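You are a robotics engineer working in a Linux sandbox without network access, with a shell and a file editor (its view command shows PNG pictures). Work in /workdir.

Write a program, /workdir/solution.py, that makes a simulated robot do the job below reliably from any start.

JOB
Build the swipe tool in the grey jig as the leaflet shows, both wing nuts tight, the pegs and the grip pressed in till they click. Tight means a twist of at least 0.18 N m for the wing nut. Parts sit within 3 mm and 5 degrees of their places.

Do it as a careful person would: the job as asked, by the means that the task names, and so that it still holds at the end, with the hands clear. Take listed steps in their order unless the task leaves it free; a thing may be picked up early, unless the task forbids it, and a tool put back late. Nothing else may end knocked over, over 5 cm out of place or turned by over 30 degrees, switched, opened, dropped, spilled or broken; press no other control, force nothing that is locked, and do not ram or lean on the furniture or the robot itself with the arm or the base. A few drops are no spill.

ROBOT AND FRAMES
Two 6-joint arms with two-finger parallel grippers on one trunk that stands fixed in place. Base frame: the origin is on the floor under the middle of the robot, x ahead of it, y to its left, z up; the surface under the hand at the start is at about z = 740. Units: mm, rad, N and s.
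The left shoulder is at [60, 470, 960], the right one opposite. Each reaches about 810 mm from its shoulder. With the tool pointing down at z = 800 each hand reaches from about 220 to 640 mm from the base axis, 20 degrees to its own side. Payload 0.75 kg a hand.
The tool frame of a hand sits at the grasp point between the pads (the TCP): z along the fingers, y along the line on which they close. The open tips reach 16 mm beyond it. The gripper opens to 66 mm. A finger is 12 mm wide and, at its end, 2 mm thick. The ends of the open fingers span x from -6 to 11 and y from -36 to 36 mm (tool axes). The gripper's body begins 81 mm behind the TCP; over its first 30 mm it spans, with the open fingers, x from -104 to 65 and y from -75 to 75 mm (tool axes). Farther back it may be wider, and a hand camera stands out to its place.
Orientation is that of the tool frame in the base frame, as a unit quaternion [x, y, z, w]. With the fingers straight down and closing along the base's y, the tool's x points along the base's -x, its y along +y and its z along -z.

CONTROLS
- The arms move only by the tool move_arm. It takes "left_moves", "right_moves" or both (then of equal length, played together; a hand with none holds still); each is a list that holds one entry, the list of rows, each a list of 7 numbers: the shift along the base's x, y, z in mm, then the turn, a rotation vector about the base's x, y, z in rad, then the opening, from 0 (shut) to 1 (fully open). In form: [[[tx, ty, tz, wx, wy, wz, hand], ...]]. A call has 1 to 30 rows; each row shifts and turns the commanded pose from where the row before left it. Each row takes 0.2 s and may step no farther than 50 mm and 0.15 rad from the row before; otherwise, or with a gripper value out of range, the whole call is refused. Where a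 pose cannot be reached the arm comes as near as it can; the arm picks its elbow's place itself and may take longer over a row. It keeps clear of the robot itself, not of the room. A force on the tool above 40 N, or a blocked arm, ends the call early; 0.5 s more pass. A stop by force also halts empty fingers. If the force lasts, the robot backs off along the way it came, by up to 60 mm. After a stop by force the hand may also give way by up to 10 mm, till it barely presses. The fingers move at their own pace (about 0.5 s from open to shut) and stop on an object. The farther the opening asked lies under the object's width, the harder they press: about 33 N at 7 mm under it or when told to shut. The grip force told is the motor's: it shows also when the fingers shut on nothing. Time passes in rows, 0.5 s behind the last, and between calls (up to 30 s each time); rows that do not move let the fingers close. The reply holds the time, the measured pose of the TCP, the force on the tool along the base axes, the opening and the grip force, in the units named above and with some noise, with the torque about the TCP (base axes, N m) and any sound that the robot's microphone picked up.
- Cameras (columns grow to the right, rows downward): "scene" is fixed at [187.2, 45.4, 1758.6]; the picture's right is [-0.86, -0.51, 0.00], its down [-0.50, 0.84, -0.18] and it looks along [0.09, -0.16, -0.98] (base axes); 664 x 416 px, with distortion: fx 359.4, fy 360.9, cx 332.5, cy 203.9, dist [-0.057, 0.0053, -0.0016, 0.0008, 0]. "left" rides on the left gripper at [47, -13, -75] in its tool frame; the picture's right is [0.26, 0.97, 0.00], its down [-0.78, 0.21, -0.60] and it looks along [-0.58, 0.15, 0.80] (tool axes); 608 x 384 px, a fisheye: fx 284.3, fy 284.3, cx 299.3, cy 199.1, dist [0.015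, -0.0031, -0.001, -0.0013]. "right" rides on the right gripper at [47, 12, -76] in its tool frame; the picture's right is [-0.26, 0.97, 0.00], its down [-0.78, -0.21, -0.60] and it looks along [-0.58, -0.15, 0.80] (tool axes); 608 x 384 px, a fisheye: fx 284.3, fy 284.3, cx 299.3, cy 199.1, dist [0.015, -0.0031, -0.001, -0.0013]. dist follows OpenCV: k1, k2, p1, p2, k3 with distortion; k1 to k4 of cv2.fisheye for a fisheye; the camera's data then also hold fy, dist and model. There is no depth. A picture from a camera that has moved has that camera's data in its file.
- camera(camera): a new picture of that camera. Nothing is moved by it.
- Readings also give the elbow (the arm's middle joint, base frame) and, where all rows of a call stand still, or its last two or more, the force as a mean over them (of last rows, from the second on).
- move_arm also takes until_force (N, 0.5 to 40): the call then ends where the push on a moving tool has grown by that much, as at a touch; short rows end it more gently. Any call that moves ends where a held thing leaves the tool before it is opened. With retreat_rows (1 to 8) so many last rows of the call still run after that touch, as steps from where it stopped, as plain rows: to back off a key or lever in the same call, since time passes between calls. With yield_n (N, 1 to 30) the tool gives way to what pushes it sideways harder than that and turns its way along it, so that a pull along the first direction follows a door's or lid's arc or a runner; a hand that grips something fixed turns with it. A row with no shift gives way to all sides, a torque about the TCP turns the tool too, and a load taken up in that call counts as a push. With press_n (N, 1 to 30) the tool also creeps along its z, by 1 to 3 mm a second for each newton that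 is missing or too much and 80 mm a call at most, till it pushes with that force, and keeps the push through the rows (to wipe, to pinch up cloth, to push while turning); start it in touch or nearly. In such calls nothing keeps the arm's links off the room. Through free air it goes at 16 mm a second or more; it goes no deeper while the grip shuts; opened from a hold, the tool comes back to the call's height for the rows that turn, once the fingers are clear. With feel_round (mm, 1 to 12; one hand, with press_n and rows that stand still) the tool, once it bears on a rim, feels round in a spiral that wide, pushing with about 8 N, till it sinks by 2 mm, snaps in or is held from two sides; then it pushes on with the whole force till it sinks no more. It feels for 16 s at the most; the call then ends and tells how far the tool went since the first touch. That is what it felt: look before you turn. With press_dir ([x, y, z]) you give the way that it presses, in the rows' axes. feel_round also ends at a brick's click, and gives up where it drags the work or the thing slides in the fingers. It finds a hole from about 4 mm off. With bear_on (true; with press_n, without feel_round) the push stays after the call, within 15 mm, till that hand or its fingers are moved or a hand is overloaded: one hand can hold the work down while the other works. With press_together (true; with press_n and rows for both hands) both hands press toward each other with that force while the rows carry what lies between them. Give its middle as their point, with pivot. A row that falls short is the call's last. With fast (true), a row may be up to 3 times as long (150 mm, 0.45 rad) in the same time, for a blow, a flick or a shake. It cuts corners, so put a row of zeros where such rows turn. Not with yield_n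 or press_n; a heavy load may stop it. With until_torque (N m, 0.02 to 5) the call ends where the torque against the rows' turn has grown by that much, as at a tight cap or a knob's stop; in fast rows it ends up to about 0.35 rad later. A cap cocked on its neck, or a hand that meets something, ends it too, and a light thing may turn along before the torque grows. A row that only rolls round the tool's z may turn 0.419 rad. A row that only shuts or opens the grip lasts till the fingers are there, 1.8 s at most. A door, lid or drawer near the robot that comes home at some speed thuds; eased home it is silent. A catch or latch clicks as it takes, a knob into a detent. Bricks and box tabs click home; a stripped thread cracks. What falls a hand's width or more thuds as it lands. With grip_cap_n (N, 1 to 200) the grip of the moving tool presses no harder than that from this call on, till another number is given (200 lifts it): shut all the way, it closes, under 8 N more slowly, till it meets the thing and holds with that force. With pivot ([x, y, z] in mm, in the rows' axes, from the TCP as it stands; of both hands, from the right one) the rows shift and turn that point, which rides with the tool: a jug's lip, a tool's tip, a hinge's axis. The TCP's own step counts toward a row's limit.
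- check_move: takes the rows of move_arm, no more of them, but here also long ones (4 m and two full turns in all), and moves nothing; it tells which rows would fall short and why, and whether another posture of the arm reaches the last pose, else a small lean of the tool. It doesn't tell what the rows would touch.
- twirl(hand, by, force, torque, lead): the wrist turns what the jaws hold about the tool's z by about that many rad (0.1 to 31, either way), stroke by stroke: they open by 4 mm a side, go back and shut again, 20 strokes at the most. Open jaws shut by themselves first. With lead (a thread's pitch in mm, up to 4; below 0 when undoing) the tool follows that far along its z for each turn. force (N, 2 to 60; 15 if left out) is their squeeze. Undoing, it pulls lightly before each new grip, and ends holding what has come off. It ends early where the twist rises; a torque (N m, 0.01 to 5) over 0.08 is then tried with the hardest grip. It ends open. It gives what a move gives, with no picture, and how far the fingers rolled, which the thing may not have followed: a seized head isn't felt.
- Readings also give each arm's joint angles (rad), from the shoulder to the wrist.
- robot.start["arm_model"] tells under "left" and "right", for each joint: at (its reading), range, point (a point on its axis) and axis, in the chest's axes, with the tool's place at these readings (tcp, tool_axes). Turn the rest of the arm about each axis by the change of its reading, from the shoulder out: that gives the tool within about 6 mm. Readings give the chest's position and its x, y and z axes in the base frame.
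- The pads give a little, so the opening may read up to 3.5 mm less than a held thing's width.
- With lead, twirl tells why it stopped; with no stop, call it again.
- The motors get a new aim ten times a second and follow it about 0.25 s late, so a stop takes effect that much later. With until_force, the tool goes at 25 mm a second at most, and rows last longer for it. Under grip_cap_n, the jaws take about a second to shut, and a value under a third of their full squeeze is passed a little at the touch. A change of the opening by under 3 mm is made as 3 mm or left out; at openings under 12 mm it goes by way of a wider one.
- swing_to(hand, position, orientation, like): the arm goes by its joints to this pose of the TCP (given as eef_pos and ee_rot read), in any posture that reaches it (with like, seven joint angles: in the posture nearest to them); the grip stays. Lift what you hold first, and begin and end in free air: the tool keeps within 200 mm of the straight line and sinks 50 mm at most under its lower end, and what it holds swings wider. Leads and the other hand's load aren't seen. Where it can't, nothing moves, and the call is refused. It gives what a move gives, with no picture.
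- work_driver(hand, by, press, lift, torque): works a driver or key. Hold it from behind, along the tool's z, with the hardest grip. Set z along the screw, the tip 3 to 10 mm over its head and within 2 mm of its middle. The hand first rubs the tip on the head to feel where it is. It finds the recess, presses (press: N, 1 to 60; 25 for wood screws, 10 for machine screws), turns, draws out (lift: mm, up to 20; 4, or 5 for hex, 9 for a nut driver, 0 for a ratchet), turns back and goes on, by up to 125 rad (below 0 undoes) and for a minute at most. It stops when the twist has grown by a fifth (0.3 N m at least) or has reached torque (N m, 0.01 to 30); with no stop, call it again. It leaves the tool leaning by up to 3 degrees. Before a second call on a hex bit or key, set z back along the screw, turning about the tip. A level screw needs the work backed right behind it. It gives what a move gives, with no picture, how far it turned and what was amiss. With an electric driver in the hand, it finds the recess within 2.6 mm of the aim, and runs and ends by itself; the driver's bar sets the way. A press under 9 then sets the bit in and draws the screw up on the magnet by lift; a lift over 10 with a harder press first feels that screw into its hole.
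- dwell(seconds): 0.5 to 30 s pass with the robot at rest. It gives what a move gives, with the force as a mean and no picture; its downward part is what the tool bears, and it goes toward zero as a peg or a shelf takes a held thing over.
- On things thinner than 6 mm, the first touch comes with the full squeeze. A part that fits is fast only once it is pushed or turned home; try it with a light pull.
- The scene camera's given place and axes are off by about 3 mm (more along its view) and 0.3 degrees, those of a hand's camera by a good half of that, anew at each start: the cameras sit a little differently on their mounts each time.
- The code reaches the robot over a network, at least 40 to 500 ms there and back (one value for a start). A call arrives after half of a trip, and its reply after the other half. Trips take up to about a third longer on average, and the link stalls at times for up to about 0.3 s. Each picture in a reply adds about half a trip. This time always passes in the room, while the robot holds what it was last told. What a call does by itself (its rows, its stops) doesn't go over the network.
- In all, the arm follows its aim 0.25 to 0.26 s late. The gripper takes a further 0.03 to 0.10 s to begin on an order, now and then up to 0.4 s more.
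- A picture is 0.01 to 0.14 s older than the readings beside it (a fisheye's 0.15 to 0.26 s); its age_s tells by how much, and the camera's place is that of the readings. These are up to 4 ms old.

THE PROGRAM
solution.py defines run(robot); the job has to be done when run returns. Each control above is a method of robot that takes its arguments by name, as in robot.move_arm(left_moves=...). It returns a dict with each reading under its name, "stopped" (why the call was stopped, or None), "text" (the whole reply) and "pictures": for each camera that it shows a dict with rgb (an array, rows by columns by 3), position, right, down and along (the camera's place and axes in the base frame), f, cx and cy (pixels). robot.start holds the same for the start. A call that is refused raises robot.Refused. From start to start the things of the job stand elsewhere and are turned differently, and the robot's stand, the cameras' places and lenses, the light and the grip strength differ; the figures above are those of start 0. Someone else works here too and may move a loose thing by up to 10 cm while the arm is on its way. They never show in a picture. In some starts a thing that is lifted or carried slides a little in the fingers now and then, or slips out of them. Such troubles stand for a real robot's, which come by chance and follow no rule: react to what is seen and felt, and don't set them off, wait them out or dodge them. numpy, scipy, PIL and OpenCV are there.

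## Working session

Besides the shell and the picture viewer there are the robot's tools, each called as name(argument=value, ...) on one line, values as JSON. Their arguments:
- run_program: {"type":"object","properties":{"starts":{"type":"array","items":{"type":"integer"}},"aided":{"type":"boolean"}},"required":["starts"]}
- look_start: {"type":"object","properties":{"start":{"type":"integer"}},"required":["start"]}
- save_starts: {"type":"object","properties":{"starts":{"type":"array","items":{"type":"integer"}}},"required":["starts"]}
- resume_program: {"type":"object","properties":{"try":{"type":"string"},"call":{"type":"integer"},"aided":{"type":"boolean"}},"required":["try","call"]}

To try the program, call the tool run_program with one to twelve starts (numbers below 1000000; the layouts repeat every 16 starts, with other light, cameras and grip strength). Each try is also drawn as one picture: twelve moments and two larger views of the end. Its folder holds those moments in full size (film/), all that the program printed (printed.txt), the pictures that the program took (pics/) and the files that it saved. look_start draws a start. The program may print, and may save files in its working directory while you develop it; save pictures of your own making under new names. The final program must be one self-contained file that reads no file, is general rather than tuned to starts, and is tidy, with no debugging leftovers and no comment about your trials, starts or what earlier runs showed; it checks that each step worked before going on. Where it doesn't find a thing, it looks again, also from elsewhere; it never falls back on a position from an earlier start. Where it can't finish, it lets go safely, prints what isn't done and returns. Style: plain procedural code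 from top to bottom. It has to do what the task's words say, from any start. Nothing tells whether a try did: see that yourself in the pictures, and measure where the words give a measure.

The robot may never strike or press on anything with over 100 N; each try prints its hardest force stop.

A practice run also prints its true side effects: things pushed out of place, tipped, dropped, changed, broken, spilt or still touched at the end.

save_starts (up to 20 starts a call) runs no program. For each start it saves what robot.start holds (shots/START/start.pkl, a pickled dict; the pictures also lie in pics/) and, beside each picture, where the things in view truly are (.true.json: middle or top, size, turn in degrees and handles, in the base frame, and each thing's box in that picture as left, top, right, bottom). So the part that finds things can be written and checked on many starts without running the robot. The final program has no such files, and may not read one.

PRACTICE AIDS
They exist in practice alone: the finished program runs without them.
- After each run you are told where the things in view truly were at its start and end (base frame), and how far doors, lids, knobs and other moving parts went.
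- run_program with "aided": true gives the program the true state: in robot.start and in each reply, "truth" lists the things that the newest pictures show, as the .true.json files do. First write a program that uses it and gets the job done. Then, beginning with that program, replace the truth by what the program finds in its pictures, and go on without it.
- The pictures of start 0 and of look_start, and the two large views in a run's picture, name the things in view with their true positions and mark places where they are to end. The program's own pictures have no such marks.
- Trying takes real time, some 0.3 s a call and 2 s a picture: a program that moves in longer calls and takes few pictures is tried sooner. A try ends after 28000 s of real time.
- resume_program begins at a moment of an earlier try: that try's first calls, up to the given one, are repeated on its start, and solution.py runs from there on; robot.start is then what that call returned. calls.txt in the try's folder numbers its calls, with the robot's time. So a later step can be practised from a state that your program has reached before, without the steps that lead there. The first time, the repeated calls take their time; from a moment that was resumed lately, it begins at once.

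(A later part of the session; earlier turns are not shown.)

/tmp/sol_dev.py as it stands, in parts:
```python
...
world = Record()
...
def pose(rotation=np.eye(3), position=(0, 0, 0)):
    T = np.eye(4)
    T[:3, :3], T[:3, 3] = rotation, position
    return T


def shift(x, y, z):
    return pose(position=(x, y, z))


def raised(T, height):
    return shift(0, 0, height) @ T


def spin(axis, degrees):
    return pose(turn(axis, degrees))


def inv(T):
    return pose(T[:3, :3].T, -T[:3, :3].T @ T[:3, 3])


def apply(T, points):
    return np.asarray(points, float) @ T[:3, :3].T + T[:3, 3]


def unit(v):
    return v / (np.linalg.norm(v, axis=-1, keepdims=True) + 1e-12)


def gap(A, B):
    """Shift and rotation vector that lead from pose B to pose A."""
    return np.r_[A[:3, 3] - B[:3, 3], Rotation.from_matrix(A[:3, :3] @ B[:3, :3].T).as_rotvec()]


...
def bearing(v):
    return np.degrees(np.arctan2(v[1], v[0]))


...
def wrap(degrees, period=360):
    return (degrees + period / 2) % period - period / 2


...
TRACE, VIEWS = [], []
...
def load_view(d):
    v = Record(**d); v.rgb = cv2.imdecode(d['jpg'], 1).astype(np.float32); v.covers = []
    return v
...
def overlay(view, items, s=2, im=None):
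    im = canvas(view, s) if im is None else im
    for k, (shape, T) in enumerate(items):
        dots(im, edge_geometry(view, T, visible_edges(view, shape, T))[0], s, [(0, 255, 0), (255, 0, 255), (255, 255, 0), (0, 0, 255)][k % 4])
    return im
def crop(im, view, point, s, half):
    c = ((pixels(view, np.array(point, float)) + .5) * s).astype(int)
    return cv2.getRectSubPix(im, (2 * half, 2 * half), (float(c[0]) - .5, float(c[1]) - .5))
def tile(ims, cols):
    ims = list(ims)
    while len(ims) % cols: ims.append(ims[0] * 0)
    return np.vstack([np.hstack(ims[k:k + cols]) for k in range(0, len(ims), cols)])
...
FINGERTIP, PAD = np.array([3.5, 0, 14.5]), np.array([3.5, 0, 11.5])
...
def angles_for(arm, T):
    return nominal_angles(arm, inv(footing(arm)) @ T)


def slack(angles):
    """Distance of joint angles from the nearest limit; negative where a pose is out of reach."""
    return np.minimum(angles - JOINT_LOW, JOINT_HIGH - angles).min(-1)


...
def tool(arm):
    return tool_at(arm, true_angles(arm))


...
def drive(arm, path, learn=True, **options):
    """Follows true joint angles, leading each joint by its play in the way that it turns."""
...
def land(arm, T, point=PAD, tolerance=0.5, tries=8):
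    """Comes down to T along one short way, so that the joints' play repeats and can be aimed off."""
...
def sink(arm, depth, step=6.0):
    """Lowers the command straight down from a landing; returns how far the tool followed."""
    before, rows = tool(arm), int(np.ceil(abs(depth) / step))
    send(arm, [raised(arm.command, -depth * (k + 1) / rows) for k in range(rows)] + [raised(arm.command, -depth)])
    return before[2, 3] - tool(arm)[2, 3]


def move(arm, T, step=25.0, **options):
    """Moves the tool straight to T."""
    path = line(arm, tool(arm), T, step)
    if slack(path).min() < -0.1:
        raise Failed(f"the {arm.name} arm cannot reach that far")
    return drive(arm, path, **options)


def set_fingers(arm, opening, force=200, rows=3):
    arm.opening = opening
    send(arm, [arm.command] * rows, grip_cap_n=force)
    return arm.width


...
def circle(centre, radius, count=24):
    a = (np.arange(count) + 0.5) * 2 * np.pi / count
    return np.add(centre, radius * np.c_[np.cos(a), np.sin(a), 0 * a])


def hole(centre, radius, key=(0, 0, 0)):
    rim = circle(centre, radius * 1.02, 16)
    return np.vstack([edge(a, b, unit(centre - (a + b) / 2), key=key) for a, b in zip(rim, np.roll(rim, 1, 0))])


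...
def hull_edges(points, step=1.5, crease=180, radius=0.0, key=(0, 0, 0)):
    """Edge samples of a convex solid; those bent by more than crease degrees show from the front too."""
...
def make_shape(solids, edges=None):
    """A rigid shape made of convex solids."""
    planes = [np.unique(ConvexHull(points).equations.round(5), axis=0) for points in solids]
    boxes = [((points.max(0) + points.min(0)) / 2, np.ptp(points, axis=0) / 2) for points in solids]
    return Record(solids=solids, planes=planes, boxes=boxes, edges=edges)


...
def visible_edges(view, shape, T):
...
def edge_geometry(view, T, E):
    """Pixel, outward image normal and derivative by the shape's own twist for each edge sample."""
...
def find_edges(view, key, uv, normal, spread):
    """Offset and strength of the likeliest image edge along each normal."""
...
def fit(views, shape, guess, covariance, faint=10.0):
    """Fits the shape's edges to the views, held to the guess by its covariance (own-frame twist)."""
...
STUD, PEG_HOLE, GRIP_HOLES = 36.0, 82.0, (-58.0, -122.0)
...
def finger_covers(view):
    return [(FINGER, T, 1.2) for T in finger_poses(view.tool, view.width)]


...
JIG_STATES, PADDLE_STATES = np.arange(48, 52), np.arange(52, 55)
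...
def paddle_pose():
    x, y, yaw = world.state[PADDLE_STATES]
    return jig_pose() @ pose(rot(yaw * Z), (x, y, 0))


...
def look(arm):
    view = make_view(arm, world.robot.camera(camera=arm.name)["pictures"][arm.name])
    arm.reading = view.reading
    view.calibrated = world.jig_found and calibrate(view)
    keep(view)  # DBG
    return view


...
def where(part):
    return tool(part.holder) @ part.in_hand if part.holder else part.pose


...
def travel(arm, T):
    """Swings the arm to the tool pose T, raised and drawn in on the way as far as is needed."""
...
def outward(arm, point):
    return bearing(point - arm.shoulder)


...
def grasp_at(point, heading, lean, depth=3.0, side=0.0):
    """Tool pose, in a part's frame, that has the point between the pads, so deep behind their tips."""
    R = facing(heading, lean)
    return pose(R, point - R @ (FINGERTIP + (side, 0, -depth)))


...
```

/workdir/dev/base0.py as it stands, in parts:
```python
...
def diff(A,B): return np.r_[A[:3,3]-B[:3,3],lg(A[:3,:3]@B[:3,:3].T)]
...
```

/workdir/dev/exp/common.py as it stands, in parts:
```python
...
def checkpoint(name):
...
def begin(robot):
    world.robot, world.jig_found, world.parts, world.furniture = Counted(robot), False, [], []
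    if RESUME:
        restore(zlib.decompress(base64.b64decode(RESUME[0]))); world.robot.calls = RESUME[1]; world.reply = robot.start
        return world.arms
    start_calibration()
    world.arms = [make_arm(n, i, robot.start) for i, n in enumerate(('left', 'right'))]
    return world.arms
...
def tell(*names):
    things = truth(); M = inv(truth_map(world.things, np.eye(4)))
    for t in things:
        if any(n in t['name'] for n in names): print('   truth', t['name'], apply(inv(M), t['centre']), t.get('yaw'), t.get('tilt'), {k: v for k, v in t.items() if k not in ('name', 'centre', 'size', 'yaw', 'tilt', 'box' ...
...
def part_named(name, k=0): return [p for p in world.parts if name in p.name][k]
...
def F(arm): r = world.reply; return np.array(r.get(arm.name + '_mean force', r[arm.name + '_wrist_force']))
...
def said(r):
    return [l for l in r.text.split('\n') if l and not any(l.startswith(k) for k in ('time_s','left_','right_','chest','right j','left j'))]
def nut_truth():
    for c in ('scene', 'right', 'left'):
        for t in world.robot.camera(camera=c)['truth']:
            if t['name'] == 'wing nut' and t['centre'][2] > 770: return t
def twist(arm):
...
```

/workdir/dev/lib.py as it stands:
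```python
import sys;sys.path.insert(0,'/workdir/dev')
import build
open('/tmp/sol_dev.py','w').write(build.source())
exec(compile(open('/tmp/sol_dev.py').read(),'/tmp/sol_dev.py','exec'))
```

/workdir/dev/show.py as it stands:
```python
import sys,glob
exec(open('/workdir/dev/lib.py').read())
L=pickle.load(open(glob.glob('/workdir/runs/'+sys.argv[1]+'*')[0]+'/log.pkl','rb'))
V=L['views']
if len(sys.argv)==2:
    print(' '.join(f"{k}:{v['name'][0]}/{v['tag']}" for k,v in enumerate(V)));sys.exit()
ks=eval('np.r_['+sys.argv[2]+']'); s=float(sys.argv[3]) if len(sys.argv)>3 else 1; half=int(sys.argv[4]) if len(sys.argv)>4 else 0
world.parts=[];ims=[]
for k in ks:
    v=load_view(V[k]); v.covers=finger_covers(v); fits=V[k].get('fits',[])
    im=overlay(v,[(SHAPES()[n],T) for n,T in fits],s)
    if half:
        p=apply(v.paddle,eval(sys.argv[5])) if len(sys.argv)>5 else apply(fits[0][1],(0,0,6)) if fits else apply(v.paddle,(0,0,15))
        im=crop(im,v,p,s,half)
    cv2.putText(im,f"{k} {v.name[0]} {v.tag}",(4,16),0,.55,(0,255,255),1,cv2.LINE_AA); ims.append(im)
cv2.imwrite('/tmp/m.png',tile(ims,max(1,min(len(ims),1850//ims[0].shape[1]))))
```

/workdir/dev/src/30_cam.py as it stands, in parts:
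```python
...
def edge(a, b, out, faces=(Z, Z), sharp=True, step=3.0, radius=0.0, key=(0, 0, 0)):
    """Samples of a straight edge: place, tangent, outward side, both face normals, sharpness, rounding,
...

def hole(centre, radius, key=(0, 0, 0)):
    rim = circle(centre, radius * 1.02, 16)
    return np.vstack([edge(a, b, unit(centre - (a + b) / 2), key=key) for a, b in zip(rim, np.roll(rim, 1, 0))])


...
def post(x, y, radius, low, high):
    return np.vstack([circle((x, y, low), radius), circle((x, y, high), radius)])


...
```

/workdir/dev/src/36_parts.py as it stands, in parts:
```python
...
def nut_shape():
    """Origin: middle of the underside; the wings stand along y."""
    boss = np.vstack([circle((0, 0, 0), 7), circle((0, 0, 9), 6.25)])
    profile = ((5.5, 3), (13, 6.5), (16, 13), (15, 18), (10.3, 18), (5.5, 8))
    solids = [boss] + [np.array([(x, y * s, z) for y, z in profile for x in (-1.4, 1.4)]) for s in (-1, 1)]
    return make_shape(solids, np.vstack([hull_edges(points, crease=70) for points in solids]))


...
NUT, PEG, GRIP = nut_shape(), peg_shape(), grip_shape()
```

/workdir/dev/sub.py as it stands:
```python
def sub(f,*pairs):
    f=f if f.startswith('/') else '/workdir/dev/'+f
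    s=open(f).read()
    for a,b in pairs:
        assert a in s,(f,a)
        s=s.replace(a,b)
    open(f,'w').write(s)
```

```bash
cd /workdir/dev; python3 show.py 016; cat > refnut.py <<'E'
exec(open('/workdir/dev/lib.py').read())
world.parts=[]
def load(run): return pickle.load(open(f'/workdir/runs/{run}/log.pkl','rb'))['views']
groups=[]
for run in ('013_start0','016_start0','014_start0'):
    V=load(run); last=None
    for k,d in enumerate(V):
        if d.get('fits') and d['fits'][0][0]=='wing nut':
            v=load_view(d); v.covers=finger_covers(v); T=d['fits'][0][1]
            if last is not None and np.allclose(T,last): groups[-1][0].append(v)
            else: groups.append([[v],T])
            last=T
groups=[g for k,g in enumerate(groups) if len(g[0])>1 or k%2==1]
V=load('016_start0')+load('017_start0')[:2]
vs=[load_view(d) for d in V[-4:]]
for v in vs: v.covers=finger_covers(v)
groups.append([vs[:2],vs[0].paddle@shift(0,-36,18)@spin(Z,140)]); groups.append([vs[2:],vs[2].paddle@shift(0,-36,18)@spin(Z,140)])
def shape(p):
    boss = np.vstack([circle((0, 0, 0), p['rb']), circle((0, 0, p['hb']), p['rt'])])
    profile = ((5.5, p['z0']), (p['y1'], p['z1']), (16, p['z2']), (p['y3'], 18), (p['y4'], 18), (5.5, p['z5']))
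    solids = [boss] + [np.array([(x, y * s, z) for y, z in profile for x in (-p['t'], p['t'])]) for s in (-1, 1)]
    return make_shape(solids, np.vstack([hull_edges(points, 1.0, crease=70) for points in solids]+[hole((0,0,p['hb']),p['bore'],(1,0,0))]))
def cost(p,update=False):
    S=shape(p); c=n=0
    for g in groups:
        f=fit(g[0],S,g[1],np.diag([.7,.7,.7,.04,.04,.04])**2)
        if update: g[1]=f.pose
        for v in g[0]:
            E=visible_edges(v,S,f.pose); uv,nn,_=edge_geometry(v,f.pose,E); o,s=find_edges(v,E[:,17:],uv,nn,1.0)
            c+=np.where(s>3,1-np.exp(-o**2/1.2),.8).sum(); n+=len(o)
    return c/n
p=dict(rb=7,hb=8,rt=6.25,z0=2,y1=13,z1=5.5,z2=12.5,y3=15,y4=10.3,z5=7,t=1.4,bore=3)
for g in groups: g[1]=g[1]@shift(0,0,.8)
best=cost(p,True); print(len(groups),best)
for step in (.6,.4,.25,.15):
    best=cost(p,True)
    for k in p:
        for s in (-step,step):
            q=dict(p); q[k]+=s; c=cost(q)
            if c<best: best,p=c,q; break
    print(round(best,3),{k:round(v,2) for k,v in p.items()})
S=shape(p); ims=[]
for g in groups:
    for v in g[0][:3]: ims.append(crop(overlay(v,[(S,g[1])],4),v,apply(g[1],(0,0,10)),4,230))
cv2.imwrite('/tmp/m.png',tile(ims[-12:],4))
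E
rm -f /tmp/m.png; time python3 refnut.py
```

```text
0:l/bar 1:l/bar 2:l/bar 3:l/bar 4:l/bar 5:l/bar 6:l/bar 7:l/bar 8:r/nut 9:r/nut 10:r/nut 11:r/nut 12:r/nut 13:r/nut 14:r/nut 15:r/nut 16:r/nut 17:r/nut 18:r/nut 19:r/nut
12 0.3742690609315228
0.317 {'rb': 6.4, 'hb': 8, 'rt': 6.85, 'z0': 1.4, 'y1': 13.6, 'z1': 5.5, 'z2': 12.5, 'y3': 15, 'y4': 9.7, 'z5': 7.6, 't': 1.4, 'bore': 3}
0.279 {'rb': 6.8, 'hb': 8, 'rt': 6.85, 'z0': 1.4, 'y1': 13.6, 'z1': 5.5, 'z2': 12.5, 'y3': 15, 'y4': 10.1, 'z5': 8.0, 't': 1.4, 'bore': 3.4}
0.271 {'rb': 6.8, 'hb': 8.25, 'rt': 6.85, 'z0': 1.4, 'y1': 13.6, 'z1': 5.5, 'z2': 12.25, 'y3': 15.25, 'y4': 10.1, 'z5': 8.0, 't': 1.4, 'bore': 3.4}
0.261 {'rb': 6.65, 'hb': 8.25, 'rt': 6.85, 'z0': 1.4, 'y1': 13.6, 'z1': 5.5, 'z2': 12.25, 'y3': 15.1, 'y4': 10.1, 'z5': 8.15, 't': 1.4, 'bore': 3.25}
real	0m20.200s
user	0m20.080s
sys	0m0.162s
```

View /tmp/m.png

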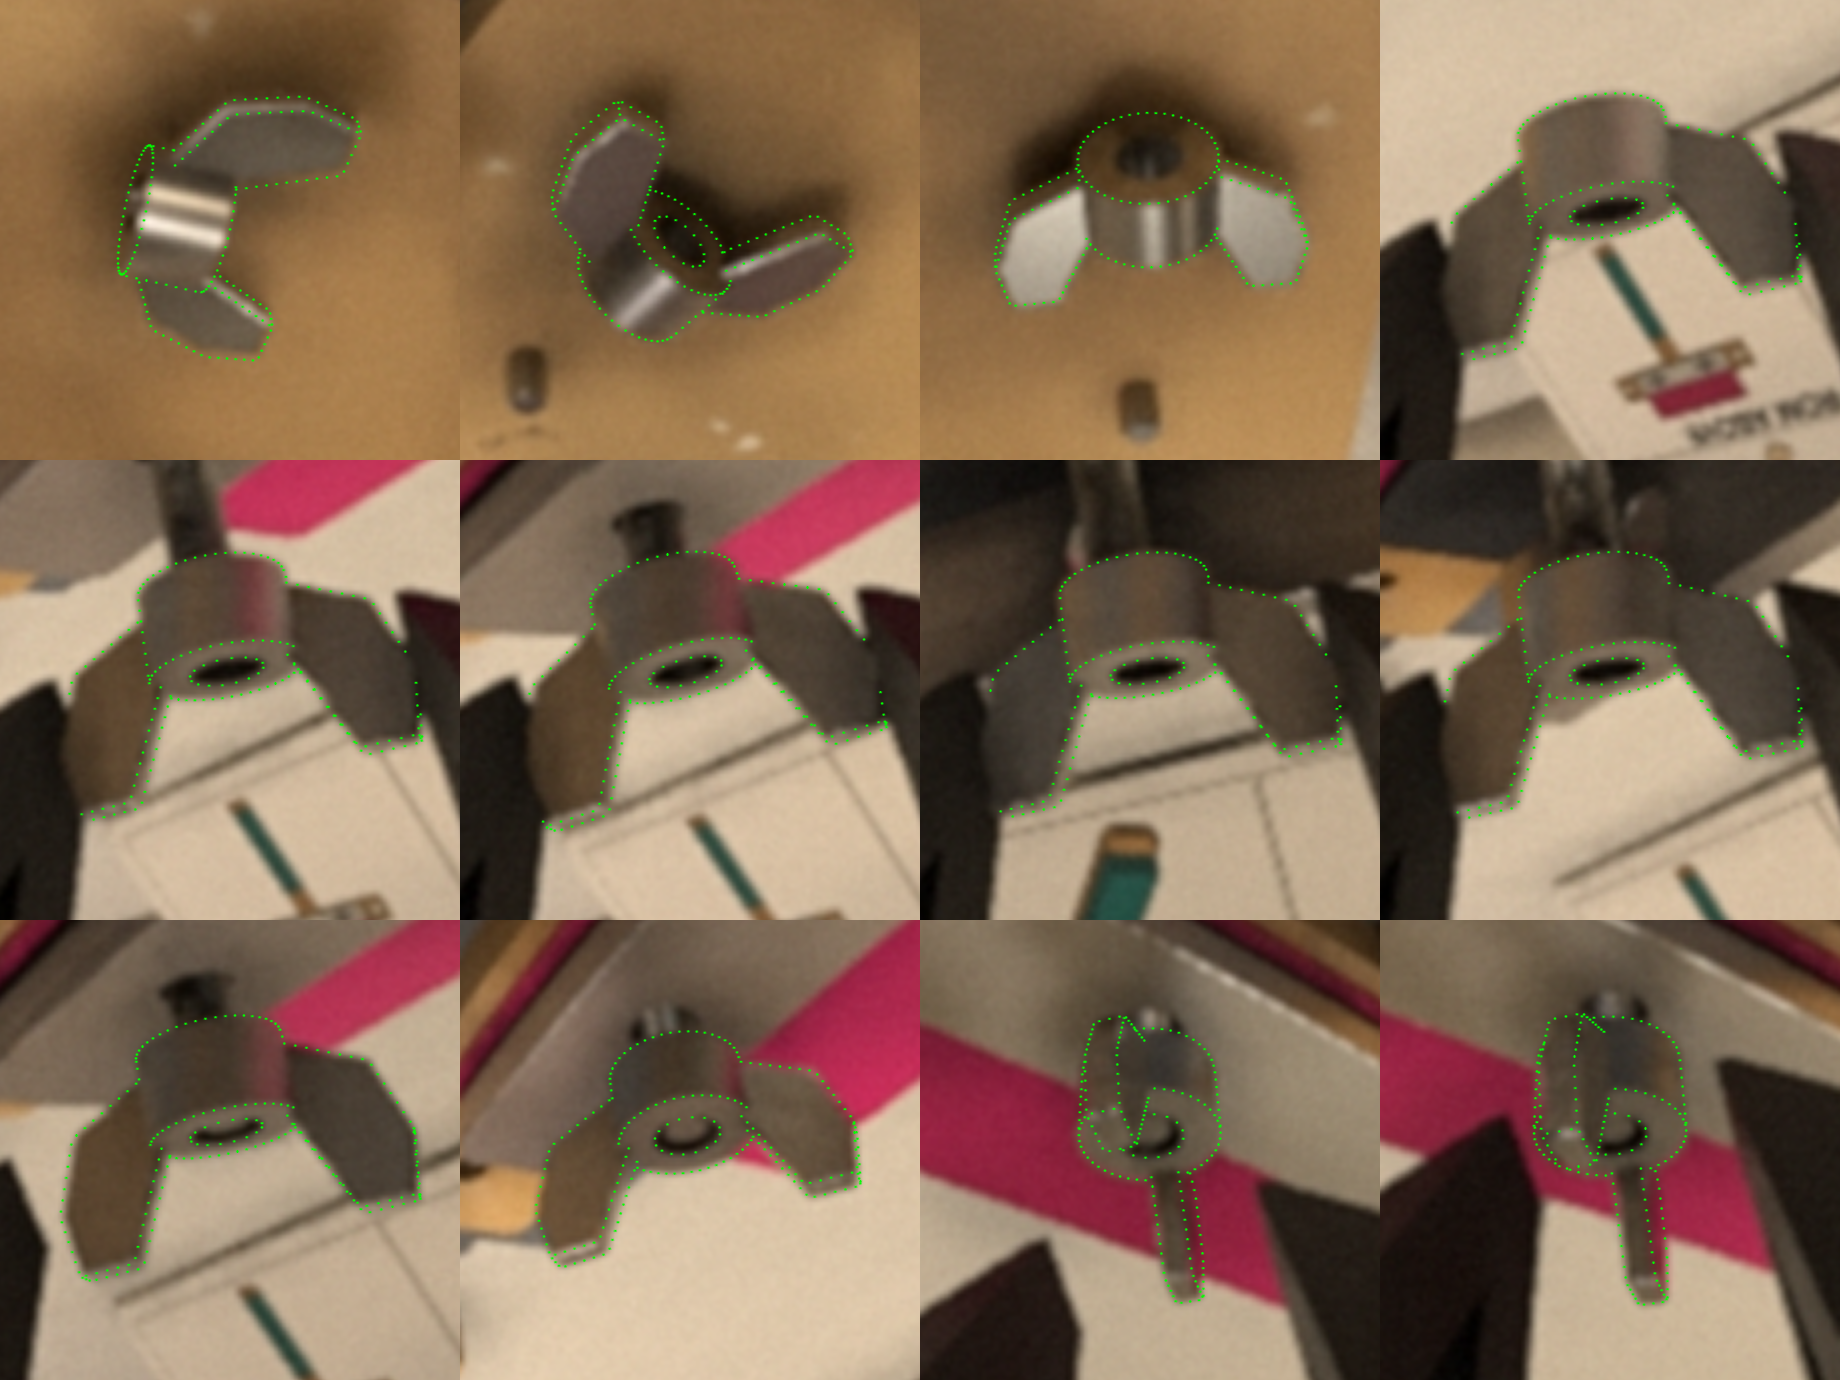

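```bash
cd /workdir/dev; python3 - <<'E'
from sub import sub
sub('src/36_parts.py',
('''    boss = np.vstack([circle((0, 0, 0), 7), circle((0, 0, 9), 6.25)])
    profile = ((5.5, 3), (13, 6.5), (16, 13), (15, 18), (10.3, 18), (5.5, 8))
    solids = [boss] + [np.array([(x, y * s, z) for y, z in profile for x in (-1.4, 1.4)]) for s in (-1, 1)]
    return make_shape(solids, np.vstack([hull_edges(points, crease=70) for points in solids]))''',
'''    profile = ((5.5, 1.4), (13.6, 5.5), (16, 12.3), (15.1, 18), (10.1, 18), (5.5, 8.1))
    solids = [np.array([(x, y * s, z) for y, z in profile for x in (-1.4, 1.4)]) for s in (-1, 1)]
    solids.append(post(0, 0, 6.85, 0, 8.1))
    edges = [hull_edges(points, crease=70) for points in solids]
    edges += [hole((0, 0, 8.1), 3.2, (1, 0, 0)), hole((0, 0, 0), 3.2, (1, 0, 0), -Z)]
    return make_shape(solids, np.vstack(edges))'''))
sub('src/30_cam.py',
('def hole(centre, radius, key=(0, 0, 0)):','def hole(centre, radius, key=(0, 0, 0), face=Z):'),
('''    return np.vstack([edge(a, b, unit(centre - (a + b) / 2), key=key) for a, b in zip(rim, np.roll(rim, 1, 0))])''',
'''    return np.vstack([edge(a, b, unit(centre - (a + b) / 2), (face, face), key=key)
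                      for a, b in zip(rim, np.roll(rim, 1, 0))])'''))
E
cat > exp/e19.py <<'E'
def torque(arm): return np.array(world.reply[arm.name + '_torque'])
@guarded
def run(robot):
    left, right = begin(robot); t0 = time.time()
    arm = right; world.tag = 'orbit'
    move(arm, raised(tool(arm), 30), 10)
    t = nut_truth(); print(t)
    part = part_named('nut', 0); part.pose = paddle_pose() @ shift(0, -STUD, 15) @ spin(Z, t['yaw'] + 90)
    out = outward(arm, part.pose[:3, 3])
    for stroke in range(19):
        options = []
        for heading in (0, 180, *range(70, 111, 10), *range(250, 291, 10)):
            grasp = grasp_at((0, 0, 12.3), heading, 45, 3.5) if heading % 180 == 0 else grasp_at((0, 0, 6.5), heading, 45, 3)
            a = wrap(bearing(part.pose[:3, 0]) + heading - out)
            if a < 50: options.append((a, heading, grasp))
        a, heading, grasp = max(options, key=lambda o: o[0]); span = a + 45
        set_fingers(arm, 44 if heading % 180 == 0 else 28)
        travel(arm, raised(part.pose @ grasp, 25))
        v = look(arm); f = fit([v], NUT, part.pose, np.diag([.4, .4, .5, .003, .003, .15]) ** 2); VIEWS[-1]['fits'] = [(part.name, f.pose)]
        d = gap(inv(part.pose) @ f.pose, np.eye(4)) * [1, 1, 1, 57, 57, 57]; r = inv(paddle_pose()) @ f.pose
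        part.pose = paddle_pose() @ shift(0, -STUD, r[2, 3]) @ spin(Z, bearing(r[:, 0]))
        print(stroke, 'heading', heading, 'span', round(span), 'fit', f.count, round(f.share, 2), d, 'z', round(r[2, 3], 2), v.log, 'paddle', world.state[PADDLE_STATES] * [1, 1, 57])
        T = part.pose @ grasp
        land(arm, raised(T, 12), PAD, 1.0); sink(arm, 12, 12)
        w = set_fingers(arm, 0, 200, 5); T0 = tool(arm); axis = shift(*part.pose[:3, 3])
        print('    width', w, gap(T0, T)[:3], 'torque', torque(arm), F(arm))
        if r[2, 3] < 13: checkpoint(f'grip{stroke}')
        n = 1 if r[2, 3] > 13 else 6
        for k in range(n):
            path = [angles_for(arm, raised(axis @ spin(Z, -b) @ inv(axis) @ T0, -1)) for b in np.linspace(k * span / n, (k + 1) * span / n, 1 + 18 // n)[1:]]
            res = drive(arm, np.array(path), learn=False); t = nut_truth() or {}
            turned = -np.degrees(gap(tool(arm), T0)[5])
            print('    turned', round(turned, 1), 'of', round((k + 1) * span / n), 'nut', t.get('yaw'), t.get('foot_top_z'), t.get('tilt'), 'off', gap(tool(arm), axis @ spin(Z, -turned) @ inv(axis) @ T0)[:3], 'torque', torque(arm), F(arm), arm.width, said(res))
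            if abs(torque(arm)[2]) > 1.3: break
        part.pose = part.pose @ spin(Z, -turned) @ shift(0, 0, -turned / 360)
        set_fingers(arm, 44 if heading % 180 == 0 else 28); move(arm, raised(tool(arm), 25), 13)
        if k < n - 1: break
    print(nut_truth(), time.time() - t0); tell('paddle', 'bar')
E
python3 build.py e19 017_start0 stop9
```

```text
resume 017_start0 call 312
1111 lines
```

resume_program(try="017_start0", call=312, aided=true)

```text
start 0: the program ran to its end; ended at 694 s after 19 calls; force stops 0; side effects: none; picture: runs/020_start0/film.png
truly, at the start (base frame, mm): swipe sheet middle [378.0, 221.0, 761.0], turned 2.0 degrees; rubber strip middle [380.0, 161.0, 761.0], turned 2.0 degrees; clamp bar middle [383.0, 108.0, 763.0], turned 2.0 degrees; wing nut middle [328.0, -292.0, 761.0], turned -179.0 degrees; wing nut middle [277.0, -307.0, 747.0], turned -32.0 degrees; guide peg middle [307.0, -197.0, 751.0], turned -95.0 degrees; guide peg middle [429.0, -197.0, 751.0], turned -105.0 degrees; teal grip middle [343.0, -410.0, 751.0], turned 0.0 degrees; parts block middle [390.0, -290.0, 750.0], turned -90.0 degrees; swipe paddle middle [378.0, -75.0, 768.0], turned -90.0 degrees; strip rest middle [380.0, 171.0, 750.0], turned -88.0 degrees; leaflet middle [719.0, -195.0, 873.0], turned -90.0 degrees
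truly, at the end (base frame, mm): swipe sheet middle [455.0, -72.0, 769.0], turned -92.0 degrees; rubber strip middle [439.0, -71.0, 771.0], turned -91.0 degrees; clamp bar middle [438.0, -71.0, 776.0], turned -91.0 degrees; wing nut middle [438.0, -107.0, 791.0], turned -47.0 degrees; wing nut middle [277.0, -307.0, 747.0], turned -32.0 degrees; guide peg middle [307.0, -197.0, 751.0], turned -95.0 degrees; guide peg middle [429.0, -197.0, 751.0], turned -105.0 degrees; swipe paddle middle [371.0, -70.0, 775.0], turned -91.0 degrees; parts block middle [390.0, -290.0, 750.0], turned -90.0 degrees; leaflet middle [719.0, -195.0, 873.0], turned -90.0 degrees; strip rest middle [380.0, 171.0, 750.0], turned -88.0 degrees
{'name': 'wing nut', 'centre': [446.0, -113.0, 807.0], 'size': [32.0, 14.0, 18.0], 'yaw': -47.0, 'tilt': 4, 'foot_top_z': [797.0, 818.0]}
0 heading 0 span 45 fit 23 0.21 [-0.12 -0.28 -0.18  0.01 -0.01 -4.47] z 14.82 [(28, 0.97, 1.9)] paddle [ 0.06  0.51 -0.03]
    width 0.0 [ 0.84 -0.13 27.52] torque [-0.03 -0.04  0.07] [-2.47 -2.1   3.66]
    turned 11.3 of 45 nut -47.0 [782.0, 800.0] 0 off [  3.84 -16.01  23.36] torque [ 0.08 -0.11  0.08] [ 1.2 -1.5 -7. ] 0.0 []
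Traceback (most recent call last):
  File "solution.py", line 992, in run
    try: f(robot)
         ~^^^^^^^
  File "solution.py", line 1108, in run
    set_fingers(arm, 44 if heading % 180 == 0 else 28); move(arm, raised(tool(arm), 25), 13)
                                                        ~~~~^^^^^^^^^^^^^^^^^^^^^^^^^^^^^^^^
  File "solution.py", line 360, in move
    raise Failed(f"the {arm.name} arm cannot reach that far")
<run_path>.Failed: the right arm cannot reach that far
```

```bash
cd /workdir; cut -c1-220 runs/020_start0/printed.txt
```

```text
{'name': 'wing nut', 'centre': [446.0, -113.0, 807.0], 'size': [32.0, 14.0, 18.0], 'yaw': -47.0, 'tilt': 4, 'foot_top_z': [797.0, 818.0]}
0 heading 0 span 45 fit 23 0.21 [-0.12 -0.28 -0.18  0.01 -0.01 -4.47] z 14.82 [(28, 0.97, 1.9)] paddle [ 0.06  0.51 -0.03]
    width 0.0 [ 0.84 -0.13 27.52] torque [-0.03 -0.04  0.07] [-2.47 -2.1   3.66]
    turned 11.3 of 45 nut -47.0 [782.0, 800.0] 0 off [  3.84 -16.01  23.36] torque [ 0.08 -0.11  0.08] [ 1.2 -1.5 -7. ] 0.0 []
Traceback (most recent call last):
  File "solution.py", line 992, in run
    try: f(robot)
         ~^^^^^^^
  File "solution.py", line 1108, in run
    set_fingers(arm, 44 if heading % 180 == 0 else 28); move(arm, raised(tool(arm), 25), 13)
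                                                        ~~~~^^^^^^^^^^^^^^^^^^^^^^^^^^^^^^^^
  File "solution.py", line 360, in move
    raise Failed(f"the {arm.name} arm cannot reach that far")
<run_path>.Failed: the right arm cannot reach that far
```

```bash
cd /workdir/dev; cat > exp/e19.py <<'E'
def torque(arm): return np.array(world.reply[arm.name + '_torque'])
def plan_stroke(arm, nut, leans, most):
    orbit = np.array([nut.pose @ spin(Z, -a) for a in range(0, most + 1, 5)]); options = []
    for heading in (0, 180, *range(70, 111, 10), *range(250, 291, 10)):
        for lean in leans:
            grasp = grasp_at((0, 0, 12.3), heading, lean, 3.5) if heading % 180 == 0 else grasp_at((0, 0, 6.5), heading, lean, 3 + (45 - lean) / 25)
            a = angles_for(arm, orbit @ grasp)
            ok = (slack(a) > 0.03) & np.r_[True, abs(np.diff(a, axis=0)).max(1) < 0.3]
            n = np.r_[ok, False].argmin()
            options.append((5 * (n - 1) - .1 * lean - .5 * abs(wrap(heading, 90)) - 5 * (heading % 180 != 0), 5 * (n - 1), heading, lean, grasp))
    return max(options, key=lambda o: o[0])[1:]
@guarded
def run(robot):
    left, right = begin(robot); t0 = time.time()
    arm = right; world.tag = 'orbit'
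    part = part_named('nut', 0); part.pose = paddle_pose() @ shift(0, -STUD, 18) @ spin(Z, 140); total = 0
    for stroke in range(24):
        late = total > 1500
        span, heading, lean, grasp = plan_stroke(arm, part, (25,) if late else (0,), 90 if late else 300)
        set_fingers(arm, 44 if heading % 180 == 0 else 28)
        travel(arm, raised(part.pose @ grasp, 25))
        v = look(arm); f = fit([v], NUT, part.pose, np.diag([.4, .4, .5, .003, .003, .15]) ** 2); VIEWS[-1]['fits'] = [(part.name, f.pose)]
        d = gap(inv(part.pose) @ f.pose, np.eye(4)) * [1, 1, 1, 57, 57, 57]; r = inv(paddle_pose()) @ f.pose
        part.pose = paddle_pose() @ shift(0, -STUD, r[2, 3]) @ spin(Z, bearing(r[:, 0]))
        print(stroke, 'total', round(total), 'heading', heading, lean, 'span', round(span), 'fit', f.count, round(f.share, 2), d, 'z', round(r[2, 3], 2), v.log, 'paddle', world.state[PADDLE_STATES] * [1, 1, 57])
        T = part.pose @ grasp
        land(arm, raised(T, 12), PAD, 1.0); sink(arm, 12, 12)
        w = set_fingers(arm, 0, 200, 5); T0 = tool(arm); axis = shift(*part.pose[:3, 3])
        print('    width', w, gap(T0, T)[:3], 'torque', torque(arm), F(arm))
        if total > 1900: checkpoint(f'grip{stroke}')
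        n = 6 if total > 1900 else 1
        for k in range(n):
            path = [angles_for(arm, raised(axis @ spin(Z, -b) @ inv(axis) @ T0, -1)) for b in np.linspace(k * span / n, (k + 1) * span / n, 1 + int(np.ceil(span / n / 7)))[1:]]
            res = drive(arm, np.array(path), learn=False); t = nut_truth() or {}
            turned = (k + 1) * span / n; turned -= np.degrees(gap(tool(arm), axis @ spin(Z, -turned) @ inv(axis) @ T0)[5])
            print('    turned', round(turned, 1), 'of', round((k + 1) * span / n), 'nut', t.get('yaw'), t.get('foot_top_z'), t.get('tilt'), 'off', gap(tool(arm), axis @ spin(Z, -turned) @ inv(axis) @ T0)[:3], 'torque', torque(arm), F(arm), arm.width, said(res))
            if abs(torque(arm)[2]) > 1.3: break
        part.pose = part.pose @ spin(Z, -turned) @ shift(0, 0, -turned / 360); total += turned
        set_fingers(arm, 44 if heading % 180 == 0 else 28); move(arm, raised(tool(arm), 25), 13)
        if k < n - 1 or total > 2900: break
    print(nut_truth(), time.time() - t0); tell('paddle', 'bar')
E
python3 build.py e19 016_start0 released
```

```text
resume 016_start0 call 189
1114 lines
```

resume_program(try="016_start0", call=189, aided=true)

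```text
start 0: the program ran to its end; ended at 924 s after 363 calls; force stops 2, the hardest at 62 N; side effects: none; picture: runs/021_start0/film.png
truly, at the start (base frame, mm): swipe sheet middle [378.0, 221.0, 761.0], turned 2.0 degrees; rubber strip middle [380.0, 161.0, 761.0], turned 2.0 degrees; clamp bar middle [383.0, 108.0, 763.0], turned 2.0 degrees; wing nut middle [328.0, -292.0, 761.0], turned -179.0 degrees; wing nut middle [277.0, -307.0, 747.0], turned -32.0 degrees; guide peg middle [307.0, -197.0, 751.0], turned -95.0 degrees; guide peg middle [429.0, -197.0, 751.0], turned -105.0 degrees; teal grip middle [343.0, -410.0, 751.0], turned 0.0 degrees; parts block middle [390.0, -290.0, 750.0], turned -90.0 degrees; swipe paddle middle [378.0, -75.0, 768.0], turned -90.0 degrees; strip rest middle [380.0, 171.0, 750.0], turned -88.0 degrees; leaflet middle [719.0, -195.0, 873.0], turned -90.0 degrees
truly, at the end (base frame, mm): swipe sheet middle [457.0, -74.0, 769.0], turned -87.0 degrees; rubber strip middle [441.0, -75.0, 771.0], turned -87.0 degrees; clamp bar middle [441.0, -75.0, 776.0], turned -87.0 degrees; wing nut middle [442.0, -111.0, 788.0], turned -24.0 degrees; wing nut middle [277.0, -307.0, 747.0], turned -32.0 degrees; guide peg middle [307.0, -197.0, 751.0], turned -95.0 degrees; guide peg middle [429.0, -197.0, 751.0], turned -105.0 degrees; teal grip middle [343.0, -410.0, 751.0], turned 0.0 degrees; swipe paddle middle [373.0, -79.0, 775.0], turned -87.0 degrees; parts block middle [390.0, -290.0, 750.0], turned -90.0 degrees; strip rest middle [380.0, 171.0, 750.0], turned -88.0 degrees; leaflet middle [719.0, -195.0, 873.0], turned -90.0 degrees
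 2, the hardest at 62 N']
    turned 29.1 of 30 nut -4.0 [774.0, 798.0] 11 off [-0.6  -0.66 -0.17] torque [ 0.25 -0.08  0.23] [-3.8 -8.5  6.6] 12.5 ['stops so far: 2, the hardest at 62 N']
    turned 43.8 of 45 nut -4.0 [774.0, 798.0] 11 off [ 0.33 -1.2  -0.16] torque [ 0.09 -0.1   0.15] [-5.2 -8.   6.4] 12.5 ['stops so far: 2, the hardest at 62 N']
    turned 57.2 of 60 nut -5.0 [774.0, 798.0] 11 off [ 0.02 -1.35 -0.3 ] torque [-0.12 -0.04  0.52] [-5.1 -8.5  8.6] 12.0 ['stops so far: 2, the hardest at 62 N']
    turned 71.8 of 75 nut -18.0 [774.0, 798.0] 11 off [-0.68 -1.66  0.16] torque [-0.01 -0.03  0.67] [ -9.3 -12.2   7.6] 12.5 ['stops so far: 2, the hardest at 62 N']
    turned 84.7 of 90 nut -22.0 [773.0, 798.0] 11 off [-1.08 -0.21  0.29] torque [ 0.28 -0.18  1.16] [-12.6 -16.8   8.5] 14.5 ['stops so far: 2, the hardest at 62 N']
19 total 2894 heading 0 25 span 90 fit 22 0.24 [-0.1  -0.22 -0.12  0.01 -0.   -3.86] z 8.26 [(39, 0.8, 1.7)] paddle [-0.05  0.25 -0.05]
    width 14.5 [-7.66  7.3   1.99] torque [ 0.08 -0.1  -0.21] [-7.4  -3.67  8.9 ]
== checkpoint grip19 call 536 t=909.5
    turned 13.3 of 15 nut -22.0 [773.0, 798.0] 12 off [-1.67  0.8   0.54] torque [-0.12  0.08  0.51] [11.2  5.6 -2.1] 15.0 ['stops so far: 2, the hardest at 62 N']
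    turned 28.5 of 30 nut -21.0 [773.0, 798.0] 13 off [-7.24  4.49  1.73] torque [-0.17  0.5   0.43] [8.1 5.4 0. ] 5.2 ['stops so far: 2, the hardest at 62 N']
    turned 43.8 of 45 nut -20.0 [773.0, 798.0] 13 off [-7.55 10.19  4.92] torque [-0.14  0.11  0.12] [ 2.8  2.2 -0.3] 0.0 ['stops so far: 2, the hardest at 62 N', 'stopped in row 4 (right hand): the held thing left the tool; the commanded pose is now the measured one']
    turned 59.4 of 60 nut -20.0 [773.0, 798.0] 13 off [-5.22  9.85  2.24] torque [-0.05  0.34  0.  ] [ 8.7  9.8 -3.6] 0.0 ['stops so far: 2, the hardest at 62 N']
    turned 74.6 of 75 nut -20.0 [773.0, 798.0] 13 off [-1.7   5.73  2.8 ] torque [ 0.1  -0.04 -0.12] [ 7.3  8.  -5.7] 0.0 ['stops so far: 2, the hardest at 62 N']
    turned 89.2 of 90 nut -20.0 [773.0, 798.0] 13 off [-1.41  5.35  1.59] torque [ 0.24 -0.18 -0.02] [-3.7 -2.7  6.9] 0.0 ['stops so far: 2, the hardest at 62 N']
{'name': 'wing nut', 'centre': [442.0, -111.0, 788.0], 'size': [32.0, 14.0, 18.0], 'yaw': -24.0, 'tilt': 0, 'foot_top_z': [779.0, 797.0]} 837.9039816856384
   truth clamp bar [-4.5  0.  16. ] -87.0 0 {'foot_top_z': [773.0, 779.0]}
   truth swipe paddle [-72.5  -4.   15. ] -87.0 0 {'foot_top_z': [759.0, 792.0]}
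```

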